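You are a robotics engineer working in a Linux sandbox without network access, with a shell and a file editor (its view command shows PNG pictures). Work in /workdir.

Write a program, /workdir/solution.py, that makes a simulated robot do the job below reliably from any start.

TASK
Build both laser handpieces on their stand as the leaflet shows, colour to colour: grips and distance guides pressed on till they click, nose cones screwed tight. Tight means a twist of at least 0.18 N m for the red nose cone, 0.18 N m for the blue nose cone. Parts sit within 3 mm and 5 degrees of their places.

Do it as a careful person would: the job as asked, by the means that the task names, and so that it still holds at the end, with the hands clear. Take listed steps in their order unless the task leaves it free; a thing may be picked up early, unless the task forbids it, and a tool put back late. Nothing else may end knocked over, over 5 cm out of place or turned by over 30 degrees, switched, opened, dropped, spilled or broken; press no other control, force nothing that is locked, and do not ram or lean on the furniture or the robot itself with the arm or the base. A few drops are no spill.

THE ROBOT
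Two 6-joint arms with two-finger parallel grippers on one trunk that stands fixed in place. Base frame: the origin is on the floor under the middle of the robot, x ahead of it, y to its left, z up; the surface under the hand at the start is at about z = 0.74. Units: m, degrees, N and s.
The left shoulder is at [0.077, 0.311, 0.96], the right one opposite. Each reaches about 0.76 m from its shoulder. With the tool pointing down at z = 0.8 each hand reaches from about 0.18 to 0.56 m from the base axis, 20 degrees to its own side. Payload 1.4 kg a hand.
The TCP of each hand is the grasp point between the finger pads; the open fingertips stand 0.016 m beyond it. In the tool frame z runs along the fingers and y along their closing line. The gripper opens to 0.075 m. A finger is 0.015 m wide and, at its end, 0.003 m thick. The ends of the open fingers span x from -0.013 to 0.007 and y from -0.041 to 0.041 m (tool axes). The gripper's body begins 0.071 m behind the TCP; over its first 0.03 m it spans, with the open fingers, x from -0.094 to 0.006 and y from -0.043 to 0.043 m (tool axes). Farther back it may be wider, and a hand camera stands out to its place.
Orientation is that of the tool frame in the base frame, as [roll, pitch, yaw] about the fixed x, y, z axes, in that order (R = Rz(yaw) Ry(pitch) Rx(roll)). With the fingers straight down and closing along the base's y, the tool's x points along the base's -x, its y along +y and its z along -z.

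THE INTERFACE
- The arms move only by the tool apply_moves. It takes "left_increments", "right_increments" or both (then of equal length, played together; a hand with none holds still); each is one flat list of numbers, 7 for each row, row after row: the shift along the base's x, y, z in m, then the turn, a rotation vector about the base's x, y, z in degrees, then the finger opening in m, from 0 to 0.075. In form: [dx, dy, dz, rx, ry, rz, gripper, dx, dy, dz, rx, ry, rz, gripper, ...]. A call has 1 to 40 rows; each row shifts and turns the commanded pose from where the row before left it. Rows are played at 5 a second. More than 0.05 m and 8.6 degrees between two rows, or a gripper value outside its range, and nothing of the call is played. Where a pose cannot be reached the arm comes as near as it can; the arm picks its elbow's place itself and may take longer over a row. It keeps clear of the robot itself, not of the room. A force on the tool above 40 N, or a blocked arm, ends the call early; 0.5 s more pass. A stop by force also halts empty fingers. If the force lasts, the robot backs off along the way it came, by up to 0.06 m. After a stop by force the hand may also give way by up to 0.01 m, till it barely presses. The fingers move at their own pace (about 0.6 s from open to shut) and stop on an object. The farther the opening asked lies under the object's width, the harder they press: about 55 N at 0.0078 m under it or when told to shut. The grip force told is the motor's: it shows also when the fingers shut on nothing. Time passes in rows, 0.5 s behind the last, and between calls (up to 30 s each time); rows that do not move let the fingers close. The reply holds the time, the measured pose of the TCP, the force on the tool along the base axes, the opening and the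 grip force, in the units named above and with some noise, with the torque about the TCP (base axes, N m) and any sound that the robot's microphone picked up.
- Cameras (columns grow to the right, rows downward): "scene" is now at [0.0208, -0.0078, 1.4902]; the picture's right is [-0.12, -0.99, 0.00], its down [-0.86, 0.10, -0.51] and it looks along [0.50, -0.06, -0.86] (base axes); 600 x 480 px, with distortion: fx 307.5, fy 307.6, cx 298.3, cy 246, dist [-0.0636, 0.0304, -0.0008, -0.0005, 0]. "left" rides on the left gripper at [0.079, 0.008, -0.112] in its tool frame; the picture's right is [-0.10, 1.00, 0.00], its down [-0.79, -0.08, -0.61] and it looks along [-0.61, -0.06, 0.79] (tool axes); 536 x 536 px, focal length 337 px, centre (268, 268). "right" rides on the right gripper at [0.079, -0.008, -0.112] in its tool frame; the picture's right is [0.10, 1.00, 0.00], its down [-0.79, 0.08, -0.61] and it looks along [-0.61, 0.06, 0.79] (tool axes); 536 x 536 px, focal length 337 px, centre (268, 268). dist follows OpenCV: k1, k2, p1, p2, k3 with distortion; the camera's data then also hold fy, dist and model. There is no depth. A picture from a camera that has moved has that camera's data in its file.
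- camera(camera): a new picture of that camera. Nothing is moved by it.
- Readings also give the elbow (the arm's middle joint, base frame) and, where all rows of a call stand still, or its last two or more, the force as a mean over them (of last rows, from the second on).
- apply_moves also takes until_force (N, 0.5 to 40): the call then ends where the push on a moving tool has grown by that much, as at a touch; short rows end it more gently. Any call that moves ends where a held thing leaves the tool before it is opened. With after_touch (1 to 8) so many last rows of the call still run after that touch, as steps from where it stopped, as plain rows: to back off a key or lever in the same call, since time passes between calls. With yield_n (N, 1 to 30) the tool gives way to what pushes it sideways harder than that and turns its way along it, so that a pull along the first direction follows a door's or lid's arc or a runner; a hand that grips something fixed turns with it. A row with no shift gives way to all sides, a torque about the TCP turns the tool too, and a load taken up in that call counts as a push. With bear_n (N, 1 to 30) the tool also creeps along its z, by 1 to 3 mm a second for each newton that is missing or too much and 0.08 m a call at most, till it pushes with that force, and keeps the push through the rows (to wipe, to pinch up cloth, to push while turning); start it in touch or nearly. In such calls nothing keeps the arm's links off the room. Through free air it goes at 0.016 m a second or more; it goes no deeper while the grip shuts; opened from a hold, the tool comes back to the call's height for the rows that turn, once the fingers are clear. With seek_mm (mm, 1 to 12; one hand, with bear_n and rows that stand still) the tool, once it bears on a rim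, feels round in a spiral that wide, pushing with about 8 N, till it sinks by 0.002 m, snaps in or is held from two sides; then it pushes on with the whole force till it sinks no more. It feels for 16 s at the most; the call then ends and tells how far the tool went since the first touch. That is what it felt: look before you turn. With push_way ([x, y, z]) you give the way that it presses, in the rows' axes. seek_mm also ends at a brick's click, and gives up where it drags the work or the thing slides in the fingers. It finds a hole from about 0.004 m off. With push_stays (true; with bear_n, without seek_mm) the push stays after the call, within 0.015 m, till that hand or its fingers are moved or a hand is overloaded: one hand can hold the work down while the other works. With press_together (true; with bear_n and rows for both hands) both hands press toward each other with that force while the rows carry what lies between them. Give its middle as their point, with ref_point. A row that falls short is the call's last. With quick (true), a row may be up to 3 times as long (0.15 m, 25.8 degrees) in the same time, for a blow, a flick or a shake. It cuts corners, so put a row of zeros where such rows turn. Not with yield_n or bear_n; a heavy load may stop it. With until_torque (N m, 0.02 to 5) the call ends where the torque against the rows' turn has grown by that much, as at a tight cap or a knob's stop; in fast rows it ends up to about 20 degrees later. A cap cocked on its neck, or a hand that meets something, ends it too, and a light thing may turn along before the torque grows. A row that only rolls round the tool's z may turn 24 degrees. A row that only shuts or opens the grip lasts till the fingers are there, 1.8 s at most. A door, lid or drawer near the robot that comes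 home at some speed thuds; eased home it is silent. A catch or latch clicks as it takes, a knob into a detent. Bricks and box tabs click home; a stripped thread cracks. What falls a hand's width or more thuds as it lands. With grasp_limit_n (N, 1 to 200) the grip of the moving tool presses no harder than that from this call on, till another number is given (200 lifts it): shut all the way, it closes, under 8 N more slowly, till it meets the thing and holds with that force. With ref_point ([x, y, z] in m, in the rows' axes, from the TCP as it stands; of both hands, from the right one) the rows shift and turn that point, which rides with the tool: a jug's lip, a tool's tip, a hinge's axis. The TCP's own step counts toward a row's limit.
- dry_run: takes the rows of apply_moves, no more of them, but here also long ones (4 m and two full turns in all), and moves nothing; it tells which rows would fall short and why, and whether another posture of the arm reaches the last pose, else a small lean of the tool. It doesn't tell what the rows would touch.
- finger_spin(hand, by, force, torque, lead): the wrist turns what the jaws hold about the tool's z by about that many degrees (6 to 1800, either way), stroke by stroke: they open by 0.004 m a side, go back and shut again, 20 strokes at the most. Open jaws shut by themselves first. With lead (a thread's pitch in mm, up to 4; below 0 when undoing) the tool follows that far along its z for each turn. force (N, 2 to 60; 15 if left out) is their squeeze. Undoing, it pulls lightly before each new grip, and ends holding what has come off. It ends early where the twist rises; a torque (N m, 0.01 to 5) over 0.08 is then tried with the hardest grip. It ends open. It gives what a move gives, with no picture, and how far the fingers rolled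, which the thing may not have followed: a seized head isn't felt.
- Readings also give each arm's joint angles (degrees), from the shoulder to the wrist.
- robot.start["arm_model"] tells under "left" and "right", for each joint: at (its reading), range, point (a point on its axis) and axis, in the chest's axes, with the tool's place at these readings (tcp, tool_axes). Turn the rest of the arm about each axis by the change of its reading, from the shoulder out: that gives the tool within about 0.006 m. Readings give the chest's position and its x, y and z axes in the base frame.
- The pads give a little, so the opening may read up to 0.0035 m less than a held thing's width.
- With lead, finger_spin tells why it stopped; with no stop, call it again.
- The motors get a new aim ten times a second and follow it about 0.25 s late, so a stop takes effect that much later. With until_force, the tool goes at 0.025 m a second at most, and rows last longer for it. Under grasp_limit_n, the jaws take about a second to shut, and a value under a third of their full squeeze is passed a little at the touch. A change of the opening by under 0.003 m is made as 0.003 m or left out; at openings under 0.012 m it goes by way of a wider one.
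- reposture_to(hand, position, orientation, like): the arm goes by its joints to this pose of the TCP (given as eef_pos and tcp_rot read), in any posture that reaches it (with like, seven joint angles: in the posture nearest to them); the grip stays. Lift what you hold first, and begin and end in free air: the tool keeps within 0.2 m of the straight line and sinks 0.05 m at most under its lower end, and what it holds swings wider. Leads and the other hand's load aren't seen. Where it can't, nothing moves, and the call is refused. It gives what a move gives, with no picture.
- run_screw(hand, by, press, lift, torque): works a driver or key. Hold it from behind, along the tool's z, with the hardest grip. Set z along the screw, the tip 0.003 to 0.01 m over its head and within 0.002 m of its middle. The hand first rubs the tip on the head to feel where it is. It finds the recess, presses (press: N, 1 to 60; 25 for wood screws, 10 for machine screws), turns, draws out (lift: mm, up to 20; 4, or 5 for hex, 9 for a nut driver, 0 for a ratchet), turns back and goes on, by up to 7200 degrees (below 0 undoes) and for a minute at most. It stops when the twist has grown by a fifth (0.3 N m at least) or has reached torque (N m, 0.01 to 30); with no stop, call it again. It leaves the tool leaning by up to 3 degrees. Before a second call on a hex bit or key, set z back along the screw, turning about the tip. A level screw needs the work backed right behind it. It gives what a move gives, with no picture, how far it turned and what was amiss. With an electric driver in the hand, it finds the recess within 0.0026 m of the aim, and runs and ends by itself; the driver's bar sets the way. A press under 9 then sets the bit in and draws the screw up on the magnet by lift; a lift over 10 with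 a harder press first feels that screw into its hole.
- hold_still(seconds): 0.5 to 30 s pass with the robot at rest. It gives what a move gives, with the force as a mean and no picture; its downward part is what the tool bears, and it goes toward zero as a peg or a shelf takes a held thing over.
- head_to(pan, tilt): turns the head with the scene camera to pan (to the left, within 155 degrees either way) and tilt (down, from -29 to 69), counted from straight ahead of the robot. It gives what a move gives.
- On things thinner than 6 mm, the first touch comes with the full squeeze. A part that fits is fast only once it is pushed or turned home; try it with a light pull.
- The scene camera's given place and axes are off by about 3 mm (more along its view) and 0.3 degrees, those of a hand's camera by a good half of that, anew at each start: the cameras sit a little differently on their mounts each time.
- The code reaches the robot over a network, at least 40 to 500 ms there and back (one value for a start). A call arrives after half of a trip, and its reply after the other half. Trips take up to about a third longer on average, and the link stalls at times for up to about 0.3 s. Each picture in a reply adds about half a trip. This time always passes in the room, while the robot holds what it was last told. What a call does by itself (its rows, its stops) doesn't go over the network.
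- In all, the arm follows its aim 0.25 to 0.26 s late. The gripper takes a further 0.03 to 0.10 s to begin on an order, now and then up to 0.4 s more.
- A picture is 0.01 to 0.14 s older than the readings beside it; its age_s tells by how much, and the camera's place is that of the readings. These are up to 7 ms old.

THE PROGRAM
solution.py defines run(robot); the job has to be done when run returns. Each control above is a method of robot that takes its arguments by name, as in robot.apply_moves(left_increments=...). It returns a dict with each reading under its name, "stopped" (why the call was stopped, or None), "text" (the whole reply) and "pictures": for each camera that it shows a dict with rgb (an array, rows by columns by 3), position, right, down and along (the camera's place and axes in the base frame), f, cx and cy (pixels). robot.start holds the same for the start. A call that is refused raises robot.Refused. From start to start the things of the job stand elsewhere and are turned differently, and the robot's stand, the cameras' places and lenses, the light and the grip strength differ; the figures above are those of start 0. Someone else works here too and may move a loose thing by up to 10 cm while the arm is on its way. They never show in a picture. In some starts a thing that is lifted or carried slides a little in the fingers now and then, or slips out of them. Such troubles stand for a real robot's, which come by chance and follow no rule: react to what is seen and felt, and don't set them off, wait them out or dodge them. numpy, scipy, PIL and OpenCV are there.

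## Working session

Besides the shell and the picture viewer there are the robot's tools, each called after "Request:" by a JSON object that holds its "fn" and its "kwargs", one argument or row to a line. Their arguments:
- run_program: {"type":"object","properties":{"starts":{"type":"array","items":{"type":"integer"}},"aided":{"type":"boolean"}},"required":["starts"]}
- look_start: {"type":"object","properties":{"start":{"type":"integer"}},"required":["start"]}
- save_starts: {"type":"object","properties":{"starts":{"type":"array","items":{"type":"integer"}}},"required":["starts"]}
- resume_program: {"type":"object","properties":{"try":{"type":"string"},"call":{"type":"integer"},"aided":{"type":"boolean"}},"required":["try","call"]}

Start 0 reads:
time: 0.0
left_eef_pos: [0.2619, 0.4656, 0.9624]
left_tcp_rot: [179.3, 0.0, -179.7]
left_contact_force: [-0.1, 0.3, 0.4]
left_ft_torque: [-0.01, 0.01, 0.04]
left_grip_width: 0.0751
left_finger_force: 0.0
left_joint angles: [-33.7, 5.1, 0.0, 103.2, 71.2, 90.5, -33.4]
left_elbow: [0.096, 0.324, 1.2231]
right_eef_pos: [0.2669, -0.4626, 1.0263]
right_tcp_rot: [-179.3, 0.1, 179.7]
right_contact_force: [-0.1, 0.7, -0.6]
right_ft_torque: [-0.01, 0.0, 0.01]
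right_grip_width: 0.0751
right_finger_force: 0.1
right_joint angles: [-32.7, 6.3, 0.0, 87.4, 85.9, 90.5, -32.4]
right_elbow: [0.101, -0.326, 1.2221]
chest position: [-0.0001, 0.0, 0.9599]
chest axes: [[1.0, -0.0004, 0.0], [0.0004, 1.0, 0.0], [0.0, 0.0, 1.0]]
head pan, tilt: [-6.7, 59.5]
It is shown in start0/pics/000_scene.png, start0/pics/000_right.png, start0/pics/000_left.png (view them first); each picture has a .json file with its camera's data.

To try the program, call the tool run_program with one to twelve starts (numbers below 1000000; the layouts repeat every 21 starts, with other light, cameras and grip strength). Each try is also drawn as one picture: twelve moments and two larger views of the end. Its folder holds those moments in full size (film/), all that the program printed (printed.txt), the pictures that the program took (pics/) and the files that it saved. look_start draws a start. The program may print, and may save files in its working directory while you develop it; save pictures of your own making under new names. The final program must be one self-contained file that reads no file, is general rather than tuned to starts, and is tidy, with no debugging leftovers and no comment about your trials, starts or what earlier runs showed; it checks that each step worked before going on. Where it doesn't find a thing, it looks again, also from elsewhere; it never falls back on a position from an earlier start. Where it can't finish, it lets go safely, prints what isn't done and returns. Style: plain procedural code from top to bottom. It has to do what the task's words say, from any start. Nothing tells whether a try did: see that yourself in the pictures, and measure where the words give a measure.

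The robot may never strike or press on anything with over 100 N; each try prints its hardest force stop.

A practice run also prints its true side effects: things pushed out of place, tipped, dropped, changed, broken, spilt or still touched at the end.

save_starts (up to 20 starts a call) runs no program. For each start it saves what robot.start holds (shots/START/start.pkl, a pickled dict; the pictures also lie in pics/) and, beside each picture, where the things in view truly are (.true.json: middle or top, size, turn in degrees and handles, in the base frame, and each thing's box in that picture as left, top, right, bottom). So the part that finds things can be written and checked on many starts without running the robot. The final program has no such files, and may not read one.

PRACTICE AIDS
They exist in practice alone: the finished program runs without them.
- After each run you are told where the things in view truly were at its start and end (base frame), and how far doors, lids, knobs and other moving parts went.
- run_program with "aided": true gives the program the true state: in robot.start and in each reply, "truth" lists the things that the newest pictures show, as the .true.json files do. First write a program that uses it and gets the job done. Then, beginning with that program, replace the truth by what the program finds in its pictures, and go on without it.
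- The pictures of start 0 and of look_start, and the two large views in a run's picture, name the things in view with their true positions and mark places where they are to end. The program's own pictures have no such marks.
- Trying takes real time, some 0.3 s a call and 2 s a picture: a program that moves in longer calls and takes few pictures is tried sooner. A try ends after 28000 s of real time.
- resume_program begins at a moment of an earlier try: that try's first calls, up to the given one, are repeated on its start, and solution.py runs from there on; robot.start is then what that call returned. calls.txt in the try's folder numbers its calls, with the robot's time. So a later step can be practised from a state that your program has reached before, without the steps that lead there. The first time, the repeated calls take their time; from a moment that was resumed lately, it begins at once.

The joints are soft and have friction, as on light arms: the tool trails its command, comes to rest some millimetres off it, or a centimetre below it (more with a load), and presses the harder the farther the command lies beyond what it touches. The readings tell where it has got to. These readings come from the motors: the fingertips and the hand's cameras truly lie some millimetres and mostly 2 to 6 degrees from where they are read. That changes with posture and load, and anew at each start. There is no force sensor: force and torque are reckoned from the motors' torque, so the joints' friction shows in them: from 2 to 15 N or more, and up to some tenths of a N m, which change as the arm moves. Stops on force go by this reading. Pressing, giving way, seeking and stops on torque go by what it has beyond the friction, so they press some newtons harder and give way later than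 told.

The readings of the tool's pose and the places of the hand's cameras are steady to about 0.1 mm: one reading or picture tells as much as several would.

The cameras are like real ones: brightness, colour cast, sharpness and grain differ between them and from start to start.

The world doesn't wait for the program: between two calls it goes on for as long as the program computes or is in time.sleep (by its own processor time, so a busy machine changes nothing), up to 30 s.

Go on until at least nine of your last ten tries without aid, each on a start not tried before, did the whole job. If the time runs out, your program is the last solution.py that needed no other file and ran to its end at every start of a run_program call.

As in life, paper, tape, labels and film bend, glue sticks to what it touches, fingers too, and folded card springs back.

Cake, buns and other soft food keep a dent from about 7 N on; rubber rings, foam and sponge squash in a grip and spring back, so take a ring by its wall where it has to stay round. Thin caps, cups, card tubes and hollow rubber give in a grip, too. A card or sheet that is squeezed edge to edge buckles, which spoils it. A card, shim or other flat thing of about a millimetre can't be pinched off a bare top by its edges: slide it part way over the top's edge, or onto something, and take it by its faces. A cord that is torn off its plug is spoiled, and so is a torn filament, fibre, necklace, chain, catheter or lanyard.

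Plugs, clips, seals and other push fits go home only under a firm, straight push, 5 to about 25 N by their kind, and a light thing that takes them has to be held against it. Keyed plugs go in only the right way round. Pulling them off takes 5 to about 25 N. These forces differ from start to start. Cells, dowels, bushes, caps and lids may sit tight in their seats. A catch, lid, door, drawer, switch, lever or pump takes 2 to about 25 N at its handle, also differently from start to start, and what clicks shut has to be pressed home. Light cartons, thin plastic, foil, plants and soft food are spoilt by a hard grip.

```bash
cd /workdir; ls -laR . | head -50; cat start0/pics/*.json; nproc; free -g; python3 -c "import numpy, scipy, cv2, PIL; print(numpy.__version__, scipy.__version__, cv2.__version__)"
```

```text
.:
total 16
drwxr-xr-x  4 agent agent 4096 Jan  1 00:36 .
drwxr-xr-x 22 root  root  4096 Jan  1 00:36 ..
drwxr-xr-x  2 agent agent 4096 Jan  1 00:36 pics
drwxr-xr-x  3 agent agent 4096 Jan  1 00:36 start0

./pics:
total 8
drwxr-xr-x 2 agent agent 4096 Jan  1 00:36 .
drwxr-xr-x 4 agent agent 4096 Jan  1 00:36 ..

./start0:
total 12
drwxr-xr-x 3 agent agent 4096 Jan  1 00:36 .
drwxr-xr-x 4 agent agent 4096 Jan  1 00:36 ..
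drwxr-xr-x 2 agent agent 4096 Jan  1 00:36 pics

./start0/pics:
total 1256
drwxr-xr-x 2 agent agent   4096 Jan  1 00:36 .
drwxr-xr-x 3 agent agent   4096 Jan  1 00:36 ..
-rw-r--r-- 1 agent agent    196 Jan  1  1970 000_left.json
-rw-r--r-- 1 agent agent 409853 Jan  1  1970 000_left.png
-rw-r--r-- 1 agent agent    199 Jan  1  1970 000_right.json
-rw-r--r-- 1 agent agent 392796 Jan  1  1970 000_right.png
-rw-r--r-- 1 agent agent    279 Jan  1  1970 000_scene.json
-rw-r--r-- 1 agent agent 458578 Jan  1  1970 000_scene.png
{"position": [0.1833, 0.472, 1.0737], "right": [0.0929, 0.9955, 0.0131], "down": [0.787, -0.0815, 0.6115], "along": [0.6099, -0.0466, -0.7911], "f": 336.8, "cx": 268.0, "cy": 268.0, "age_s": 0.04}{"position": [0.1879, -0.4691, 1.138], "right": [-0.0927, 0.9956, -0.0114], "down": [0.7858, 0.0802, 0.6133], "along": [0.6115, 0.0479, -0.7898], "f": 336.8, "cx": 268.0, "cy": 268.0, "age_s": 0.052}{"position": [0.0208, -0.0078, 1.4902], "right": [-0.1172, -0.9931, 0.0], "down": [-0.8554, 0.1009, -0.508], "along": [0.5045, -0.0595, -0.8614], "f": 307.5, "cx": 298.3, "cy": 246.0, "fy": 307.6, "dist": [-0.0636, 0.0304, -0.0008, -0.0005, 0], "model": "radial", "age_s": 0.027}2
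               total        used        free      shared  buff/cache   available
Mem:               3           0           3           0           0           3
Swap:              0           0           0
2.3.5 1.16.1 4.12.0
```

View /workdir/start0/pics/000_scene.png

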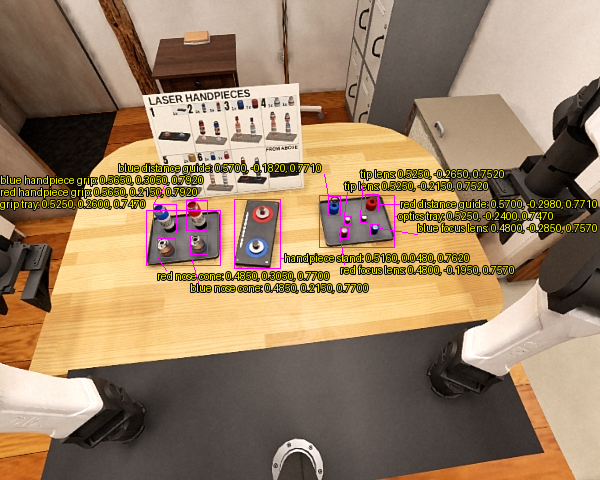

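View /workdir/start0/pics/000_right.png

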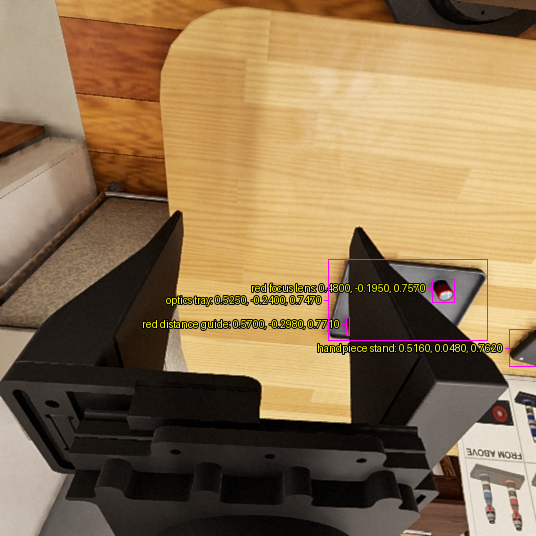

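View /workdir/start0/pics/000_left.png

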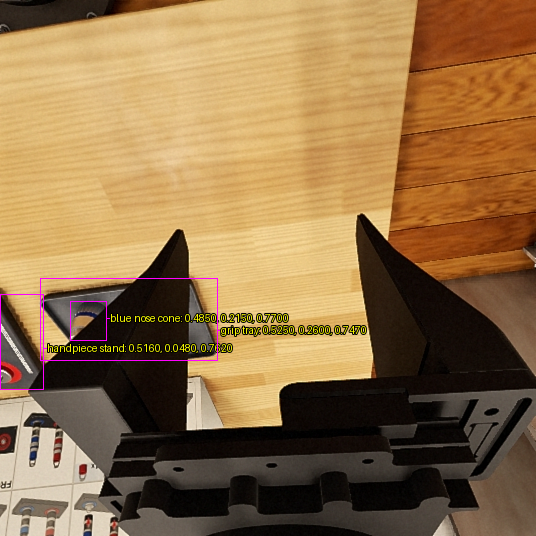

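Request:
{"fn": "save_starts", "kwargs": {
  "starts": [0,1,2,3,4,5,6,7,8,9,10,11,12,13,14,15,16,17,18,19]
}}

```text
shots/0: start.pkl, pics/000_scene.true.json, pics/000_right.true.json, pics/000_left.true.json
shots/1: start.pkl, pics/000_scene.true.json, pics/000_right.true.json, pics/000_left.true.json
shots/2: start.pkl, pics/000_scene.true.json, pics/000_right.true.json, pics/000_left.true.json
shots/3: start.pkl, pics/000_scene.true.json, pics/000_right.true.json, pics/000_left.true.json
shots/4: start.pkl, pics/000_scene.true.json, pics/000_right.true.json, pics/000_left.true.json
shots/5: start.pkl, pics/000_scene.true.json, pics/000_right.true.json, pics/000_left.true.json
shots/6: start.pkl, pics/000_scene.true.json, pics/000_right.true.json, pics/000_left.true.json
shots/7: start.pkl, pics/000_scene.true.json, pics/000_right.true.json, pics/000_left.true.json
shots/8: start.pkl, pics/000_scene.true.json, pics/000_right.true.json, pics/000_left.true.json
shots/9: start.pkl, pics/000_scene.true.json, pics/000_right.true.json, pics/000_left.true.json
shots/10: start.pkl, pics/000_scene.true.json, pics/000_right.true.json, pics/000_left.true.json
shots/11: start.pkl, pics/000_scene.true.json, pics/000_right.true.json, pics/000_left.true.json
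shots/12: start.pkl, pics/000_scene.true.json, pics/000_right.true.json, pics/000_left.true.json
shots/13: start.pkl, pics/000_scene.true.json, pics/000_right.true.json, pics/000_left.true.json
shots/14: start.pkl, pics/000_scene.true.json, pics/000_right.true.json, pics/000_left.true.json
shots/15: start.pkl, pics/000_scene.true.json, pics/000_right.true.json, pics/000_left.true.json
shots/16: start.pkl, pics/000_scene.true.json, pics/000_right.true.json, pics/000_left.true.json
shots/17: start.pkl, pics/000_scene.true.json, pics/000_right.true.json, pics/000_left.true.json
shots/18: start.pkl, pics/000_scene.true.json, pics/000_right.true.json, pics/000_left.true.json
shots/19: start.pkl, pics/000_scene.true.json, pics/000_right.true.json, pics/000_left.true.json
```

Request:
{"fn": "look_start", "kwargs": {
  "start": 1
}}

```text
time: 0.0
left_eef_pos: [0.2639, 0.4623, 0.9627]
left_tcp_rot: [179.5, -0.2, -179.8]
left_contact_force: [0.2, -0.4, 0.5]
left_ft_torque: [0.03, 0.03, -0.02]
left_grip_width: 0.075
left_finger_force: 0.1
left_joint angles: [-33.0, 5.3, 0.0, 103.0, 71.6, 90.6, -32.8]
left_elbow: [0.098, 0.3238, 1.223]
right_eef_pos: [0.2619, -0.462, 1.0205]
right_tcp_rot: [-179.1, 0.1, 179.8]
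right_contact_force: [0.0, -0.4, 0.6]
right_ft_torque: [-0.04, 0.01, 0.01]
right_grip_width: 0.075
right_finger_force: 0.0
right_joint angles: [-33.0, 4.9, 0.0, 90.2, 84.3, 90.7, -32.8]
right_elbow: [0.0961, -0.323, 1.2229]
chest position: [-0.0, -0.0, 0.9601]
chest axes: [[1.0, -0.0004, 0.0], [0.0004, 1.0, 0.0], [0.0, 0.0, 1.0]]
head pan, tilt: [7.4, 44.9]
pictures: runs/002_start1/pics/000_scene.png, runs/002_start1/pics/000_right.png, runs/002_start1/pics/000_left.png
```

View /workdir/runs/002_start1/pics/000_scene.png

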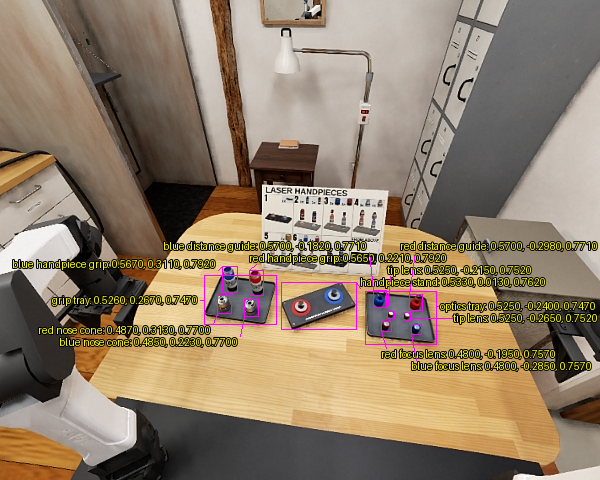

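```bash
cd /workdir; ls -R shots/0 runs; cat shots/0/pics/000_scene.true.json; python3 -c "
import pickle
s=pickle.load(open('shots/0/start.pkl','rb'))
for k,v in s.items():
    if k=='pictures':
        for c,p in v.items(): print(c,{a:(b if a!='rgb' else b.shape) for a,b in p.items()})
    else: print(k,':',v)
"
```

```text
runs:
002_start1

runs/002_start1:
pics

runs/002_start1/pics:
000_left.json
000_left.png
000_right.json
000_right.png
000_scene.json
000_scene.png

shots/0:
pics
start.pkl

shots/0/pics:
000_left.json
000_left.png
000_left.true.json
000_right.json
000_right.png
000_right.true.json
000_scene.json
000_scene.png
000_scene.true.json
{"time_s": 0.0, "things": [{"name": "handpiece stand", "centre": [0.516, 0.048, 0.762], "size": [0.22, 0.1, 0.045], "yaw": 168.0, "tilt": 0, "foot_top_z": [0.74, 0.785], "box": [234, 199, 280, 268]}, {"name": "red focus lens", "centre": [0.48, -0.195, 0.757], "size": [0.022, 0.022, 0.026], "yaw": -90.0, "tilt": 0, "foot_top_z": [0.744, 0.77], "box": [340, 227, 348, 238]}, {"name": "tip lens", "centre": [0.525, -0.215, 0.752], "size": [0.018, 0.018, 0.016], "yaw": -90.0, "tilt": 0, "foot_top_z": [0.744, 0.76], "box": [344, 216, 351, 224]}, {"name": "blue focus lens", "centre": [0.48, -0.285, 0.757], "size": [0.022, 0.022, 0.026], "yaw": -90.0, "tilt": 0, "foot_top_z": [0.744, 0.77], "box": [370, 224, 379, 235]}, {"name": "tip lens", "centre": [0.525, -0.265, 0.752], "size": [0.018, 0.018, 0.016], "yaw": -90.0, "tilt": 0, "foot_top_z": [0.744, 0.76], "box": [360, 215, 367, 222]}, {"name": "red handpiece grip", "centre": [0.565, 0.215, 0.792], "size": [0.035, 0.035, 0.097], "yaw": -90.0, "tilt": 0, "foot_top_z": [0.744, 0.841], "box": [186, 200, 207, 230]}, {"name": "red nose cone", "centre": [0.485, 0.305, 0.77], "size": [0.039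, 0.039, 0.052], "yaw": -90.0, "tilt": 0, "foot_top_z": [0.744, 0.796], "box": [157, 238, 175, 257]}, {"name": "red distance guide", "centre": [0.57, -0.298, 0.771], "size": [0.032, 0.032, 0.054], "yaw": -90.0, "tilt": 0, "foot_top_z": [0.744, 0.798], "box": [365, 194, 378, 211]}, {"name": "blue handpiece grip", "centre": [0.565, 0.305, 0.792], "size": [0.035, 0.035, 0.097], "yaw": -90.0, "tilt": 0, "foot_top_z": [0.744, 0.841], "box": [153, 204, 176, 233]}, {"name": "blue nose cone", "centre": [0.485, 0.215, 0.77], "size": [0.039, 0.039, 0.052], "yaw": -90.0, "tilt": 0, "foot_top_z": [0.744, 0.796], "box": [190, 235, 207, 254]}, {"name": "blue distance guide", "centre": [0.57, -0.182, 0.771], "size": [0.032, 0.032, 0.053], "yaw": -90.0, "tilt": 0, "foot_top_z": [0.744, 0.797], "box": [328, 196, 340, 215]}, {"name": "grip tray", "centre": [0.525, 0.26, 0.747], "size": [0.2, 0.16, 0.014], "yaw": -90.0, "tilt": 0, "foot_top_z": [0.74, 0.754], "box": [146, 210, 220, 265]}, {"name": "optics tray", "centre": [0.525, -0.24, 0.747], "size": [0.2, 0.16, 0.014], "yaw": -90.0, "tilt": 0, "foot_top_z": [0.74, 0.754], "box": [319, 195, 394, 247]}]}stopped : None
text : time: 0.0
left_eef_pos: [0.2619, 0.4656, 0.9624]
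left_tcp_rot: [179.3, 0.0, -179.7]
left_contact_force: [-0.1, 0.3, 0.4]
left_ft_torque: [-0.01, 0.01, 0.04]
left_grip_width: 0.0751
left_finger_force: 0.0
left_joint angles: [-33.7, 5.1, 0.0, 103.2, 71.2, 90.5, -33.4]
left_elbow: [0.096, 0.324, 1.2231]
right_eef_pos: [0.2669, -0.4626, 1.0263]
right_tcp_rot: [-179.3, 0.1, 179.7]
right_contact_force: [-0.1, 0.7, -0.6]
right_ft_torque: [-0.01, 0.0, 0.01]
right_grip_width: 0.0751
right_finger_force: 0.1
right_joint angles: [-32.7, 6.3, 0.0, 87.4, 85.9, 90.5, -32.4]
right_elbow: [0.101, -0.326, 1.2221]
chest position: [-0.0001, 0.0, 0.9599]
chest axes: [[1.0, -0.0004, 0.0], [0.0004, 1.0, 0.0], [0.0, 0.0, 1.0]]
head pan, tilt: [-6.7, 59.5]
time : 0.0
left_eef_pos : [0.2619, 0.4656, 0.9624]
left_tcp_rot : [179.3, 0.0, -179.7]
left_contact_force : [-0.1, 0.3, 0.4]
left_ft_torque : [-0.01, 0.01, 0.04]
left_grip_width : 0.0751
left_finger_force : 0.0
left_joint angles : [-33.7, 5.1, 0.0, 103.2, 71.2, 90.5, -33.4]
left_elbow : [0.096, 0.324, 1.2231]
right_eef_pos : [0.2669, -0.4626, 1.0263]
right_tcp_rot : [-179.3, 0.1, 179.7]
right_contact_force : [-0.1, 0.7, -0.6]
right_ft_torque : [-0.01, 0.0, 0.01]
right_grip_width : 0.0751
right_finger_force : 0.1
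right_joint angles : [-32.7, 6.3, 0.0, 87.4, 85.9, 90.5, -32.4]
right_elbow : [0.101, -0.326, 1.2221]
chest position : [-0.0001, 0.0, 0.9599]
chest axes : [[1.0, -0.0004, 0.0], [0.0004, 1.0, 0.0], [0.0, 0.0, 1.0]]
head pan, tilt : [-6.7, 59.5]
scene {'position': array([ 0.0208, -0.0078,  1.4902]), 'right': array([-0.1172, -0.9931,  0.    ]), 'down': array([-0.8554,  0.1009, -0.508 ]), 'along': array([ 0.5045, -0.0595, -0.8614]), 'f': 307.5, 'cx': 298.3, 'cy': 246.0, 'fy': 307.6, 'dist': array([-0.0636,  0.0304, -0.0008, -0.0005,  0.    ]), 'model': 'radial', 'age_s': 0.027, 'rgb': (480, 600, 3)}
right {'position': array([ 0.1879, -0.4691,  1.138 ]), 'right': array([-0.0927,  0.9956, -0.0114]), 'down': array([0.7858, 0.0802, 0.6133]), 'along': array([ 0.6115,  0.0479, -0.7898]), 'f': 336.8, 'cx': 268.0, 'cy': 268.0, 'age_s': 0.052, 'rgb': (536, 536, 3)}
left {'position': array([0.1833, 0.472 , 1.0737]), 'right': array([0.0929, 0.9955, 0.0131]), 'down': array([ 0.787 , -0.0815,  0.6115]), 'along': array([ 0.6099, -0.0466, -0.7911]), 'f': 336.8, 'cx': 268.0, 'cy': 268.0, 'age_s': 0.04, 'rgb': (536, 536, 3)}
arm_model : {'left': {'at': [-33.72, 5.15, 0.0, 103.24, 71.22, 90.54, -33.41], 'range': [[-148.0, 173.0], [-88.0, 118.0], [0.0, 0.0], [2.0, 175.0], [-88.0, 88.0], [2.0, 178.0], [-118.0, 118.0]], 'point': [[0.06, 0.3, -0.0409], [0.0766, 0.3111, 0.0], [0.0766, 0.3111, 0.0], [0.0963, 0.3242, 0.2629], [0.3055, 0.4638, 0.2426], [0.3387, 0.486, 0.1689], [0.3059, 0.4645, 0.1333]], 'axis': [[0.0, 0.0, -1.0], [-0.5551, 0.8318, 0.0], [0.0, 0.0, 0.0], [-0.5551, 0.8318, 0.0], [-0.5551, 0.8318, 0.0], [0.8318, 0.5551, 0.0068], [-0.0005, -0.0116, 0.9999]], 'slides': [False, False, False, False, False, False, False], 'tcp': [0.262, 0.4658, 0.0023], 'tool_axes': [[-1.0, -0.0054, -0.0005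], [-0.0054, 0.9999, 0.0116], [0.0005, 0.0116, -0.9999]]}, 'right': {'at': [-32.66, 6.3, 0.0, 87.37, 85.85, 90.53, -32.43], 'range': [[-148.0, 173.0], [-88.0, 118.0], [0.0, 0.0], [2.0, 175.0], [-88.0, 88.0], [2.0, 178.0], [-118.0, 118.0]], 'point': [[0.06, -0.3, -0.0409], [0.0769, -0.3108, 0.0], [0.0769, -0.3108, 0.0], [0.1012, -0.3264, 0.2624], [0.3103, -0.4604, 0.3066], [0.3441, -0.4821, 0.233], [0.3109, -0.4612, 0.1973]], 'axis': [[0.0, 0.0, 1.0], [0.5396, 0.8419, 0.0], [0.0, 0.0, 0.0], [0.5396, 0.8419, 0.0], [0.5396, 0.8419, 0.0], [-0.8419, 0.5396, -0.0084], [0.0021, -0.0123, -0.9999]], 'slides': [False, False, False, False, False, False, False], 'tcp': [0.2672, -0.4626, 0.0662], 'tool_axes': [[-1.0, 0.0041, -0.0022], [0.0041, 0.9999, -0.0123], [0.0021, -0.0123, -0.9999]]}}
```

```bash
cd /workdir; python3 -c "
import json,glob,pickle
for s in range(20):
    d=json.load(open(f'shots/{s}/pics/000_scene.true.json'))
    st=pickle.load(open(f'shots/{s}/start.pkl','rb'))
    print('---',s, st['head pan, tilt'], st['chest position'], st['left_eef_pos'], st['right_eef_pos'])
    print('  '+' | '.join(f\"{t['name']} {t['centre']} y{t['yaw']}\" for t in d['things']))
"
python3 -c "
from PIL import Image
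ims=[Image.open(f'/workdir/shots/{s}/pics/000_scene.png') for s in range(20)]
for k in range(0,20,6):
    W=Image.new('RGB',(1800,960))
    for i,im in enumerate(ims[k:k+6]): W.paste(im,((i%3)*600,(i//3)*480))
    W.save(f'/tmp/m{k//6}.png')
im=ims[0].crop((130,70,410,280)).resize((1400,1050),Image.LANCZOS); im.save('/tmp/c0.png')
"
```

```text
--- 0 [-6.7, 59.5] [-0.0001, 0.0, 0.9599] [0.2619, 0.4656, 0.9624] [0.2669, -0.4626, 1.0263]
  handpiece stand [0.516, 0.048, 0.762] y168.0 | red focus lens [0.48, -0.195, 0.757] y-90.0 | tip lens [0.525, -0.215, 0.752] y-90.0 | blue focus lens [0.48, -0.285, 0.757] y-90.0 | tip lens [0.525, -0.265, 0.752] y-90.0 | red handpiece grip [0.565, 0.215, 0.792] y-90.0 | red nose cone [0.485, 0.305, 0.77] y-90.0 | red distance guide [0.57, -0.298, 0.771] y-90.0 | blue handpiece grip [0.565, 0.305, 0.792] y-90.0 | blue nose cone [0.485, 0.215, 0.77] y-90.0 | blue distance guide [0.57, -0.182, 0.771] y-90.0 | grip tray [0.525, 0.26, 0.747] y-90.0 | optics tray [0.525, -0.24, 0.747] y-90.0
--- 1 [7.4, 44.9] [-0.0, -0.0, 0.9601] [0.2639, 0.4623, 0.9627] [0.2619, -0.462, 1.0205]
  handpiece stand [0.533, 0.013, 0.762] y-61.0 | red focus lens [0.48, -0.195, 0.757] y-90.0 | tip lens [0.525, -0.215, 0.752] y-90.0 | blue focus lens [0.48, -0.285, 0.757] y-90.0 | tip lens [0.525, -0.265, 0.752] y-90.0 | red handpiece grip [0.565, 0.221, 0.792] y-92.0 | red nose cone [0.487, 0.313, 0.77] y-92.0 | red distance guide [0.57, -0.298, 0.771] y-90.0 | blue handpiece grip [0.567, 0.311, 0.792] y-92.0 | blue nose cone [0.485, 0.223, 0.77] y-92.0 | blue distance guide [0.57, -0.182, 0.771] y-90.0 | grip tray [0.526, 0.267, 0.747] y-92.0 | optics tray [0.525, -0.24, 0.747] y-90.0
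--- 2 [-2.0, 56.7] [-0.0, 0.0001, 0.96] [0.2644, 0.4585, 0.9977] [0.2608, -0.4627, 1.0138]
  handpiece stand [0.512, 0.029, 0.762] y14.0 | red focus lens [0.48, -0.195, 0.757] y-90.0 | tip lens [0.525, -0.215, 0.752] y-90.0 | blue focus lens [0.48, -0.285, 0.757] y-90.0 | tip lens [0.525, -0.265, 0.752] y-90.0 | red handpiece grip [0.569, 0.195, 0.792] y-90.0 | red nose cone [0.488, 0.284, 0.77] y-90.0 | red distance guide [0.57, -0.298, 0.771] y-90.0 | blue handpiece grip [0.568, 0.285, 0.792] y-90.0 | blue nose cone [0.489, 0.194, 0.77] y-90.0 | blue distance guide [0.57, -0.182, 0.771] y-90.0 | grip tray [0.529, 0.24, 0.747] y-90.0 | optics tray [0.525, -0.24, 0.747] y-90.0
--- 3 [-0.4, 56.5] [0.0001, -0.0, 0.96] [0.2452, 0.4829, 0.962] [0.2786, -0.4405, 1.0209]
  handpiece stand [0.446, 0.066, 0.762] y-76.0 | red focus lens [0.48, -0.145, 0.757] y-90.0 | tip lens [0.525, -0.165, 0.752] y-90.0 | blue focus lens [0.48, -0.235, 0.757] y-90.0 | tip lens [0.525, -0.215, 0.752] y-90.0 | red handpiece grip [0.565, 0.286, 0.792] y-88.0 | red nose cone [0.483, 0.374, 0.77] y-88.0 | red distance guide [0.57, -0.248, 0.771] y-90.0 | blue handpiece grip [0.563, 0.376, 0.792] y-88.0 | blue nose cone [0.485, 0.284, 0.77] y-88.0 | blue distance guide [0.57, -0.132, 0.771] y-90.0 | grip tray [0.524, 0.33, 0.747] y-88.0 | optics tray [0.525, -0.19, 0.747] y-90.0
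--- 4 [-7.8, 59.5] [-0.0, -0.0001, 0.96] [0.264, 0.4601, 0.9984] [0.2626, -0.4642, 0.9632]
  handpiece stand [0.494, 0.016, 0.762] y-142.0 | red focus lens [0.48, -0.195, 0.757] y-90.0 | tip lens [0.525, -0.215, 0.752] y-90.0 | blue focus lens [0.48, -0.285, 0.757] y-90.0 | tip lens [0.525, -0.265, 0.752] y-90.0 | red handpiece grip [0.564, 0.211, 0.792] y-93.0 | red nose cone [0.489, 0.305, 0.77] y-93.0 | red distance guide [0.57, -0.298, 0.771] y-90.0 | blue handpiece grip [0.569, 0.301, 0.792] y-93.0 | blue nose cone [0.484, 0.215, 0.77] y-93.0 | blue distance guide [0.57, -0.182, 0.771] y-90.0 | optics tray [0.525, -0.24, 0.747] y-90.0 | grip tray [0.527, 0.258, 0.747] y-93.0
--- 5 [15.6, 49.6] [0.0, 0.0001, 0.96] [0.3569, 0.2223, 0.9863] [0.2937, -0.4173, 0.9633]
  handpiece stand [0.439, 0.146, 0.762] y30.0 | red focus lens [0.48, -0.095, 0.757] y-90.0 | tip lens [0.525, -0.115, 0.752] y-90.0 | blue focus lens [0.48, -0.185, 0.757] y-90.0 | tip lens [0.525, -0.165, 0.752] y-90.0 | red handpiece grip [0.581, 0.345, 0.792] y-85.0 | red nose cone [0.494, 0.429, 0.77] y-85.0 | red distance guide [0.57, -0.198, 0.771] y-90.0 | blue handpiece grip [0.574, 0.435, 0.792] y-85.0 | blue nose cone [0.502, 0.339, 0.77] y-85.0 | blue distance guide [0.57, -0.082, 0.771] y-90.0 | grip tray [0.538, 0.387, 0.747] y-85.0 | optics tray [0.525, -0.14, 0.747] y-90.0
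--- 6 [1.8, 52.4] [0.0, 0.0001, 0.9598] [0.2773, 0.4398, 0.9604] [0.3422, -0.1956, 0.9648]
  handpiece stand [0.493, -0.038, 0.762] y-91.0 | red focus lens [0.43, -0.245, 0.757] y-90.0 | tip lens [0.475, -0.265, 0.752] y-90.0 | blue focus lens [0.43, -0.335, 0.757] y-90.0 | tip lens [0.475, -0.315, 0.752] y-90.0 | red handpiece grip [0.518, 0.181, 0.792] y-89.0 | red nose cone [0.437, 0.27, 0.77] y-89.0 | red distance guide [0.52, -0.348, 0.771] y-90.0 | blue handpiece grip [0.517, 0.271, 0.792] y-89.0 | blue nose cone [0.438, 0.18, 0.77] y-89.0 | blue distance guide [0.52, -0.232, 0.771] y-90.0 | optics tray [0.475, -0.29, 0.747] y-90.0 | grip tray [0.478, 0.225, 0.747] y-89.0 | handpiece leaflet [0.704, -0.019, 0.873] y-85.0
--- 7 [-1.9, 54.1] [0.0003, -0.0, 0.96] [0.2691, 0.4584, 1.0121] [0.2567, -0.4668, 0.9629]
  handpiece stand [0.503, -0.007, 0.762] y-152.0 | red focus lens [0.48, -0.195, 0.757] y-90.0 | tip lens [0.525, -0.215, 0.752] y-90.0 | blue focus lens [0.48, -0.285, 0.757] y-90.0 | tip lens [0.525, -0.265, 0.752] y-90.0 | red handpiece grip [0.567, 0.202, 0.792] y-88.0 | red nose cone [0.484, 0.289, 0.77] y-88.0 | red distance guide [0.57, -0.298, 0.771] y-90.0 | blue handpiece grip [0.564, 0.292, 0.792] y-88.0 | blue nose cone [0.487, 0.199, 0.77] y-88.0 | blue distance guide [0.57, -0.182, 0.771] y-90.0 | optics tray [0.525, -0.24, 0.747] y-90.0 | grip tray [0.526, 0.245, 0.747] y-88.0
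--- 8 [8.2, 58.3] [-0.0001, 0.0002, 0.9599] [0.2675, 0.4579, 0.9633] [0.259, -0.4684, 0.9631]
  handpiece stand [0.517, -0.034, 0.762] y-3.0 | red focus lens [0.48, -0.195, 0.757] y-90.0 | tip lens [0.525, -0.215, 0.752] y-90.0 | blue focus lens [0.48, -0.285, 0.757] y-90.0 | tip lens [0.525, -0.265, 0.752] y-90.0 | red handpiece grip [0.564, 0.225, 0.792] y-95.0 | red nose cone [0.493, 0.322, 0.77] y-95.0 | red distance guide [0.57, -0.298, 0.771] y-90.0 | blue handpiece grip [0.573, 0.315, 0.792] y-95.0 | blue nose cone [0.485, 0.233, 0.77] y-95.0 | blue distance guide [0.57, -0.182, 0.771] y-90.0 | grip tray [0.529, 0.274, 0.747] y-95.0 | optics tray [0.525, -0.24, 0.747] y-90.0Traceback (most recent call last):
  File "<string>", line 6, in <module>
    print('---',s, st['head pan, tilt'], st['chest position'], st['left_eef_pos'], st['right_eef_pos'])
                   ~~^^^^^^^^^^^^^^^^^^
KeyError: 'head pan, tilt'
```

View /tmp/m0.png

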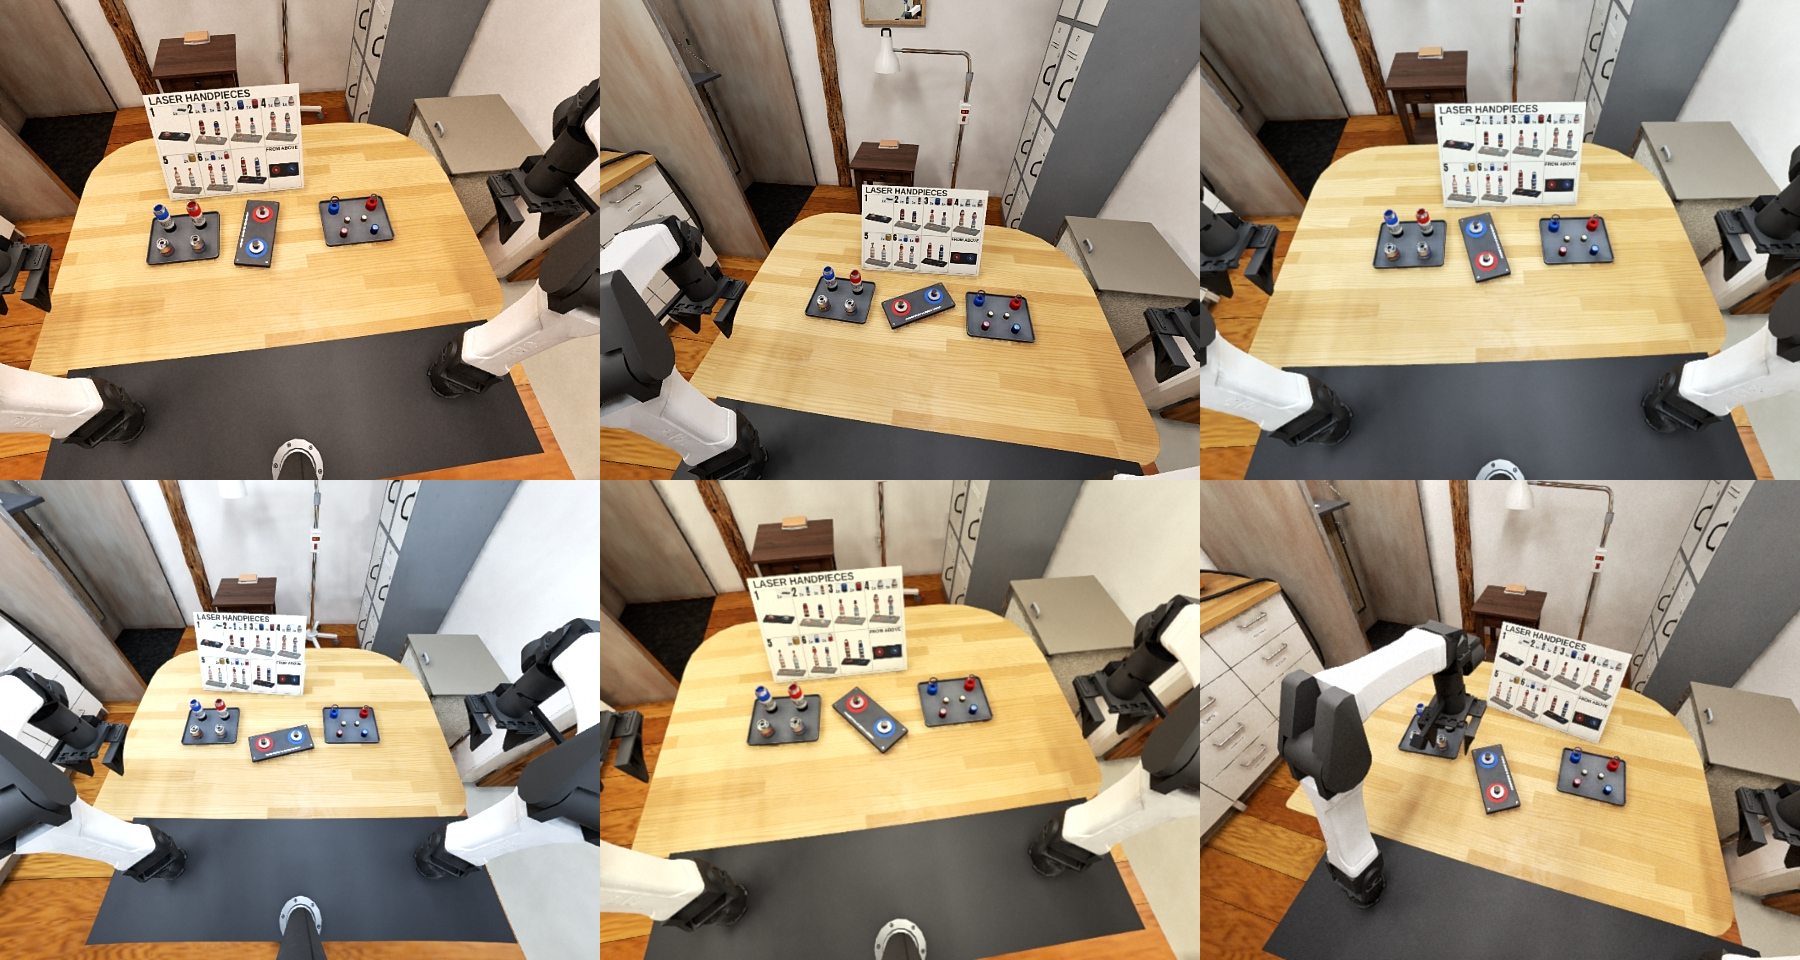

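View /tmp/c0.png

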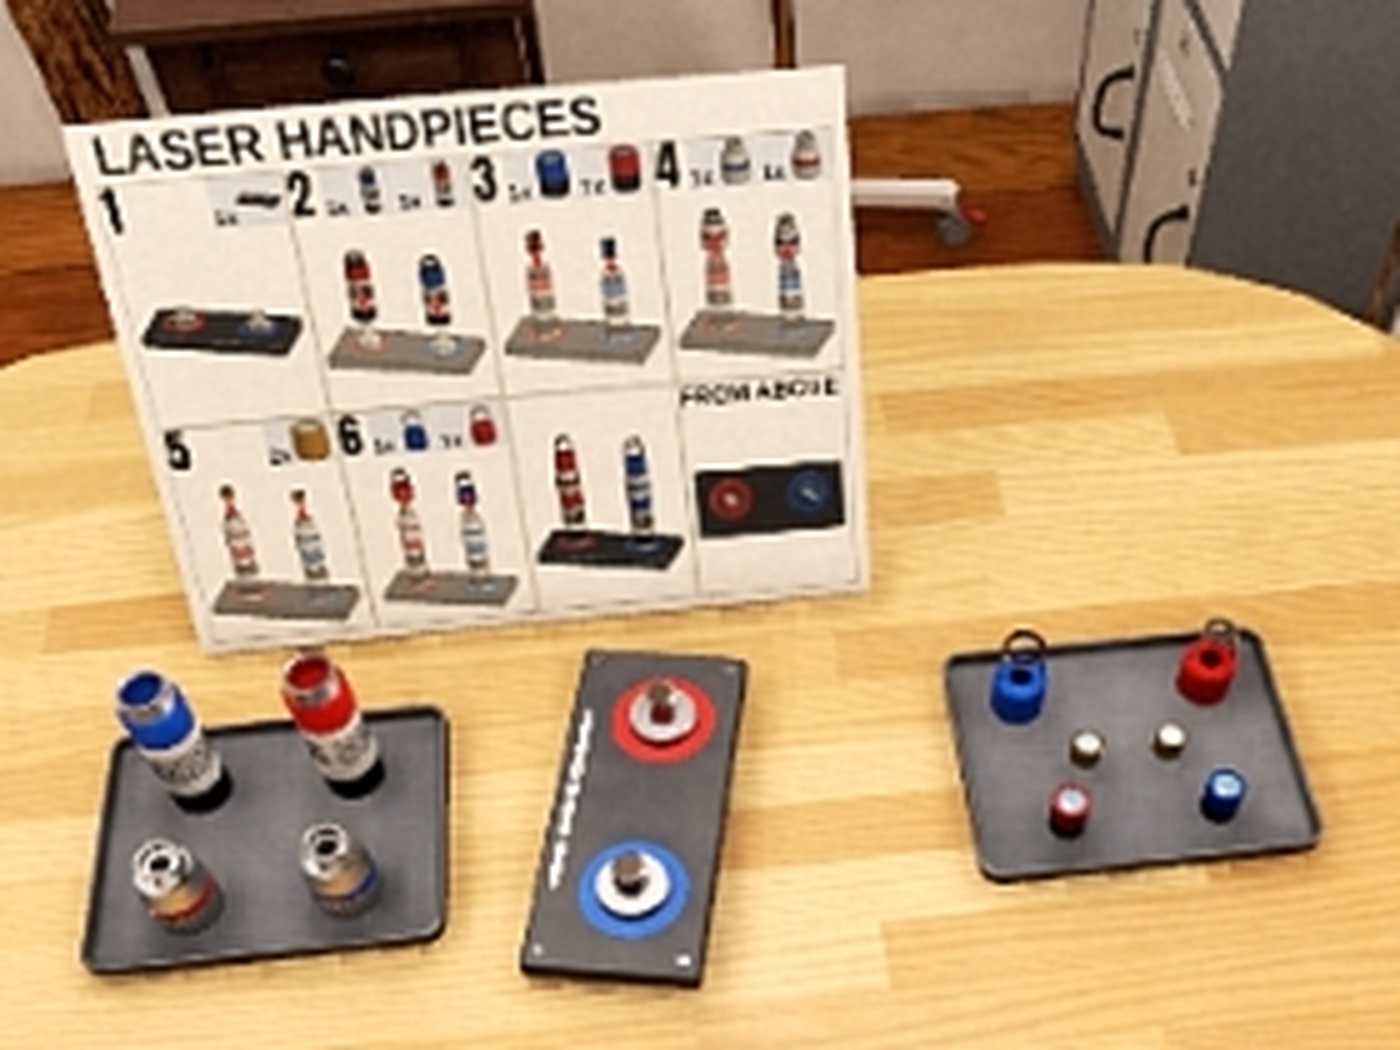

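```bash
cd /workdir; python3 -c "
import json,glob,pickle
for s in range(9,20):
    d=json.load(open(f'shots/{s}/pics/000_scene.true.json'))
    st=pickle.load(open(f'shots/{s}/start.pkl','rb'))
    print('---',s, st.get('head pan, tilt'), st['chest position'], st['left_eef_pos'], st['right_eef_pos'], st['pictures']['scene']['position'], st['pictures']['scene']['along'], st['pictures']['scene']['f'], st['pictures']['left']['f'])
    print('  '+' | '.join(f\"{t['name']} {t['centre']} y{t['yaw']}\" for t in d['things'] if 'tray' in t['name'] or 'stand' in t['name'] or 'leaf' in t['name'] or 'red' in t['name']))
st=pickle.load(open(f'shots/9/start.pkl','rb')); print(st['text'])
"

```

```text
--- 9 None [0.0, 0.0, 0.9602] [0.2773, 0.4384, 0.9626] [0.2464, -0.4862, 0.9633] [-0.3084  0.875   1.9266] [ 0.3867 -0.7632 -0.5178] 348.3 336.8
  handpiece stand [0.5, -0.033, 0.762] y59.0 | red focus lens [0.43, -0.245, 0.757] y-90.0 | red handpiece grip [0.515, 0.165, 0.792] y-90.0 | red nose cone [0.435, 0.255, 0.77] y-90.0 | red distance guide [0.52, -0.348, 0.771] y-90.0 | optics tray [0.475, -0.29, 0.747] y-90.0 | grip tray [0.475, 0.21, 0.747] y-90.0
--- 10 [5.5, 55.2] [0.0001, -0.0001, 0.9602] [0.2631, 0.4606, 0.962] [0.2632, -0.4659, 0.963] [0.0256 0.0069 1.4954] [ 0.5679  0.0547 -0.8213] 271.8 336.8
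  handpiece stand [0.488, 0.005, 0.762] y-103.0 | red focus lens [0.481, -0.199, 0.757] y-89.0 | red handpiece grip [0.563, 0.222, 0.792] y-100.0 | red nose cone [0.501, 0.325, 0.77] y-100.0 | red distance guide [0.572, -0.301, 0.771] y-89.0 | grip tray [0.532, 0.273, 0.747] y-100.0 | optics tray [0.527, -0.244, 0.747] y-89.0
--- 11 [12.5, 52.1] [0.0, 0.0, 0.9599] [0.2296, 0.4958, 1.0254] [0.2889, -0.4229, 0.9629] [0.0273 0.0163 1.4994] [ 0.6002  0.1332 -0.7887] 270.4 336.8
  handpiece stand [0.455, 0.1, 0.762] y162.0 | red focus lens [0.479, -0.112, 0.757] y-83.0 | red handpiece grip [0.568, 0.338, 0.792] y-88.0 | red nose cone [0.484, 0.424, 0.77] y-88.0 | red distance guide [0.581, -0.204, 0.771] y-83.0 | optics tray [0.529, -0.151, 0.747] y-83.0 | grip tray [0.526, 0.381, 0.747] y-88.0
--- 12 [-5.9, 58.7] [-0.0003, 0.0, 0.96] [0.293, 0.4167, 0.9621] [0.3368, -0.2039, 0.9644] [ 0.0217 -0.007   1.4911] [ 0.5162 -0.0537 -0.8548] 245.2 336.8
  handpiece stand [0.487, -0.082, 0.762] y107.0 | red focus lens [0.43, -0.295, 0.757] y-90.0 | red handpiece grip [0.515, 0.115, 0.792] y-90.0 | red nose cone [0.435, 0.205, 0.77] y-90.0 | red distance guide [0.52, -0.398, 0.771] y-90.0 | optics tray [0.475, -0.34, 0.747] y-90.0 | grip tray [0.475, 0.16, 0.747] y-90.0 | handpiece leaflet [0.739, -0.158, 0.873] y-82.0
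--- 13 [2.2, 57.8] [-0.0001, 0.0001, 0.9601] [0.2656, 0.4627, 0.9622] [0.2629, -0.4682, 0.9637] [0.023  0.0027 1.4921] [ 0.5322  0.0206 -0.8464] 289.6 336.8
  handpiece stand [0.494, -0.004, 0.762] y-127.0 | red focus lens [0.48, -0.195, 0.757] y-90.0 | red handpiece grip [0.58, 0.238, 0.792] y-80.0 | red nose cone [0.485, 0.312, 0.77] y-80.0 | red distance guide [0.57, -0.298, 0.771] y-90.0 | grip tray [0.532, 0.275, 0.747] y-80.0 | optics tray [0.525, -0.24, 0.747] y-90.0
--- 14 [1.5, 54.3] [0.0002, 0.0001, 0.9601] [0.3391, 0.2036, 0.9641] [0.2789, -0.4387, 0.9614] [0.0267 0.0018 1.4964] [ 0.5827  0.015  -0.8125] 254.6 336.8
  handpiece stand [0.46, 0.05, 0.762] y-57.0 | red focus lens [0.43, -0.145, 0.757] y-90.0 | red handpiece grip [0.526, 0.31, 0.792] y-77.0 | red nose cone [0.428, 0.378, 0.77] y-77.0 | red distance guide [0.52, -0.248, 0.771] y-90.0 | grip tray [0.477, 0.344, 0.747] y-77.0 | optics tray [0.475, -0.19, 0.747] y-90.0
--- 15 [-7.1, 63.8] [0.0, -0.0, 0.96] [0.2891, 0.4197, 0.9622] [0.2278, -0.4989, 0.9634] [ 0.0157 -0.0077  1.4853] [ 0.4384 -0.0545 -0.8971] 300.0 336.8
  handpiece stand [0.542, -0.085, 0.762] y111.0 | red focus lens [0.482, -0.316, 0.757] y-85.0 | red handpiece grip [0.561, 0.133, 0.792] y-90.0 | red nose cone [0.481, 0.223, 0.77] y-90.0 | red distance guide [0.58, -0.41, 0.771] y-85.0 | grip tray [0.521, 0.178, 0.747] y-90.0 | optics tray [0.53, -0.356, 0.747] y-85.0
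--- 16 [-8.0, 52.6] [-0.0, 0.0001, 0.9601] [0.2992, 0.3992, 0.9627] [0.209, -0.515, 1.0022] [ 0.0278 -0.0104  1.4987] [ 0.6017 -0.0846 -0.7942] 290.5 336.8
  handpiece stand [0.514, -0.142, 0.762] y-12.0 | red focus lens [0.48, -0.349, 0.757] y-89.0 | red handpiece grip [0.567, 0.065, 0.792] y-91.0 | red nose cone [0.489, 0.157, 0.77] y-91.0 | red distance guide [0.572, -0.45, 0.771] y-89.0 | optics tray [0.526, -0.393, 0.747] y-89.0 | grip tray [0.528, 0.111, 0.747] y-91.0
--- 17 [-8.7, 60.2] [-0.0001, 0.0001, 0.9601] [0.2772, 0.4467, 1.005] [0.2499, -0.4812, 0.964] [ 0.0196 -0.01    1.4893] [ 0.4908 -0.075  -0.868 ] 310.5 336.8
  handpiece stand [0.522, -0.001, 0.762] y5.0 | red focus lens [0.48, -0.245, 0.757] y-90.0 | red handpiece grip [0.565, 0.165, 0.792] y-90.0 | red nose cone [0.485, 0.255, 0.77] y-90.0 | red distance guide [0.57, -0.348, 0.771] y-90.0 | optics tray [0.525, -0.29, 0.747] y-90.0 | grip tray [0.525, 0.21, 0.747] y-90.0
--- 18 None [0.0001, -0.0002, 0.9598] [0.2658, 0.4623, 1.0045] [0.2634, -0.4663, 1.0017] [0.1478 1.2202 2.1798] [ 0.1849 -0.668  -0.7208] 607.2 336.8
  handpiece stand [0.502, 0.021, 0.762] y-155.0 | red focus lens [0.48, -0.195, 0.757] y-90.0 | red handpiece grip [0.569, 0.211, 0.792] y-87.0 | red nose cone [0.484, 0.297, 0.77] y-87.0 | red distance guide [0.57, -0.298, 0.771] y-90.0 | grip tray [0.527, 0.254, 0.747] y-87.0 | optics tray [0.525, -0.24, 0.747] y-90.0
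--- 19 None [0.0001, -0.0, 0.9601] [0.2611, 0.4666, 0.9644] [0.2655, -0.46, 0.9847] [-0.1922  1.2395  2.0455] [ 0.3075 -0.8303 -0.4648] 414.4 336.8
  handpiece stand [0.524, 0.04, 0.762] y11.0 | red nose cone [0.486, 0.326, 0.77] y-95.0 | red distance guide [0.57, -0.298, 0.771] y-90.0 | grip tray [0.522, 0.278, 0.747] y-95.0 | optics tray [0.525, -0.24, 0.747] y-90.0
time: 0.0
left_eef_pos: [0.2773, 0.4384, 0.9626]
left_tcp_rot: [179.4, -0.4, -179.9]
left_contact_force: [0.2, -1.0, -0.6]
left_ft_torque: [0.0, 0.0, 0.05]
left_grip_width: 0.075
left_finger_force: 0.1
left_joint angles: [-27.6, 5.3, 0.0, 103.0, 71.7, 90.7, -27.5]
left_elbow: [0.1, 0.3207, 1.223]
right_eef_pos: [0.2464, -0.4862, 0.9633]
right_tcp_rot: [-179.8, 0.0, 179.8]
right_contact_force: [0.6, 0.6, 0.3]
right_ft_torque: [-0.04, -0.02, 0.01]
right_grip_width: 0.075
right_finger_force: 0.1
right_joint angles: [-38.9, 5.3, 0.0, 102.9, 71.7, 90.2, -38.7]
right_elbow: [0.0942, -0.3282, 1.223]
chest position: [0.0, 0.0, 0.9602]
chest axes: [[1.0, -0.0004, 0.0], [0.0004, 1.0, 0.0], [0.0, 0.0, 1.0]]
```

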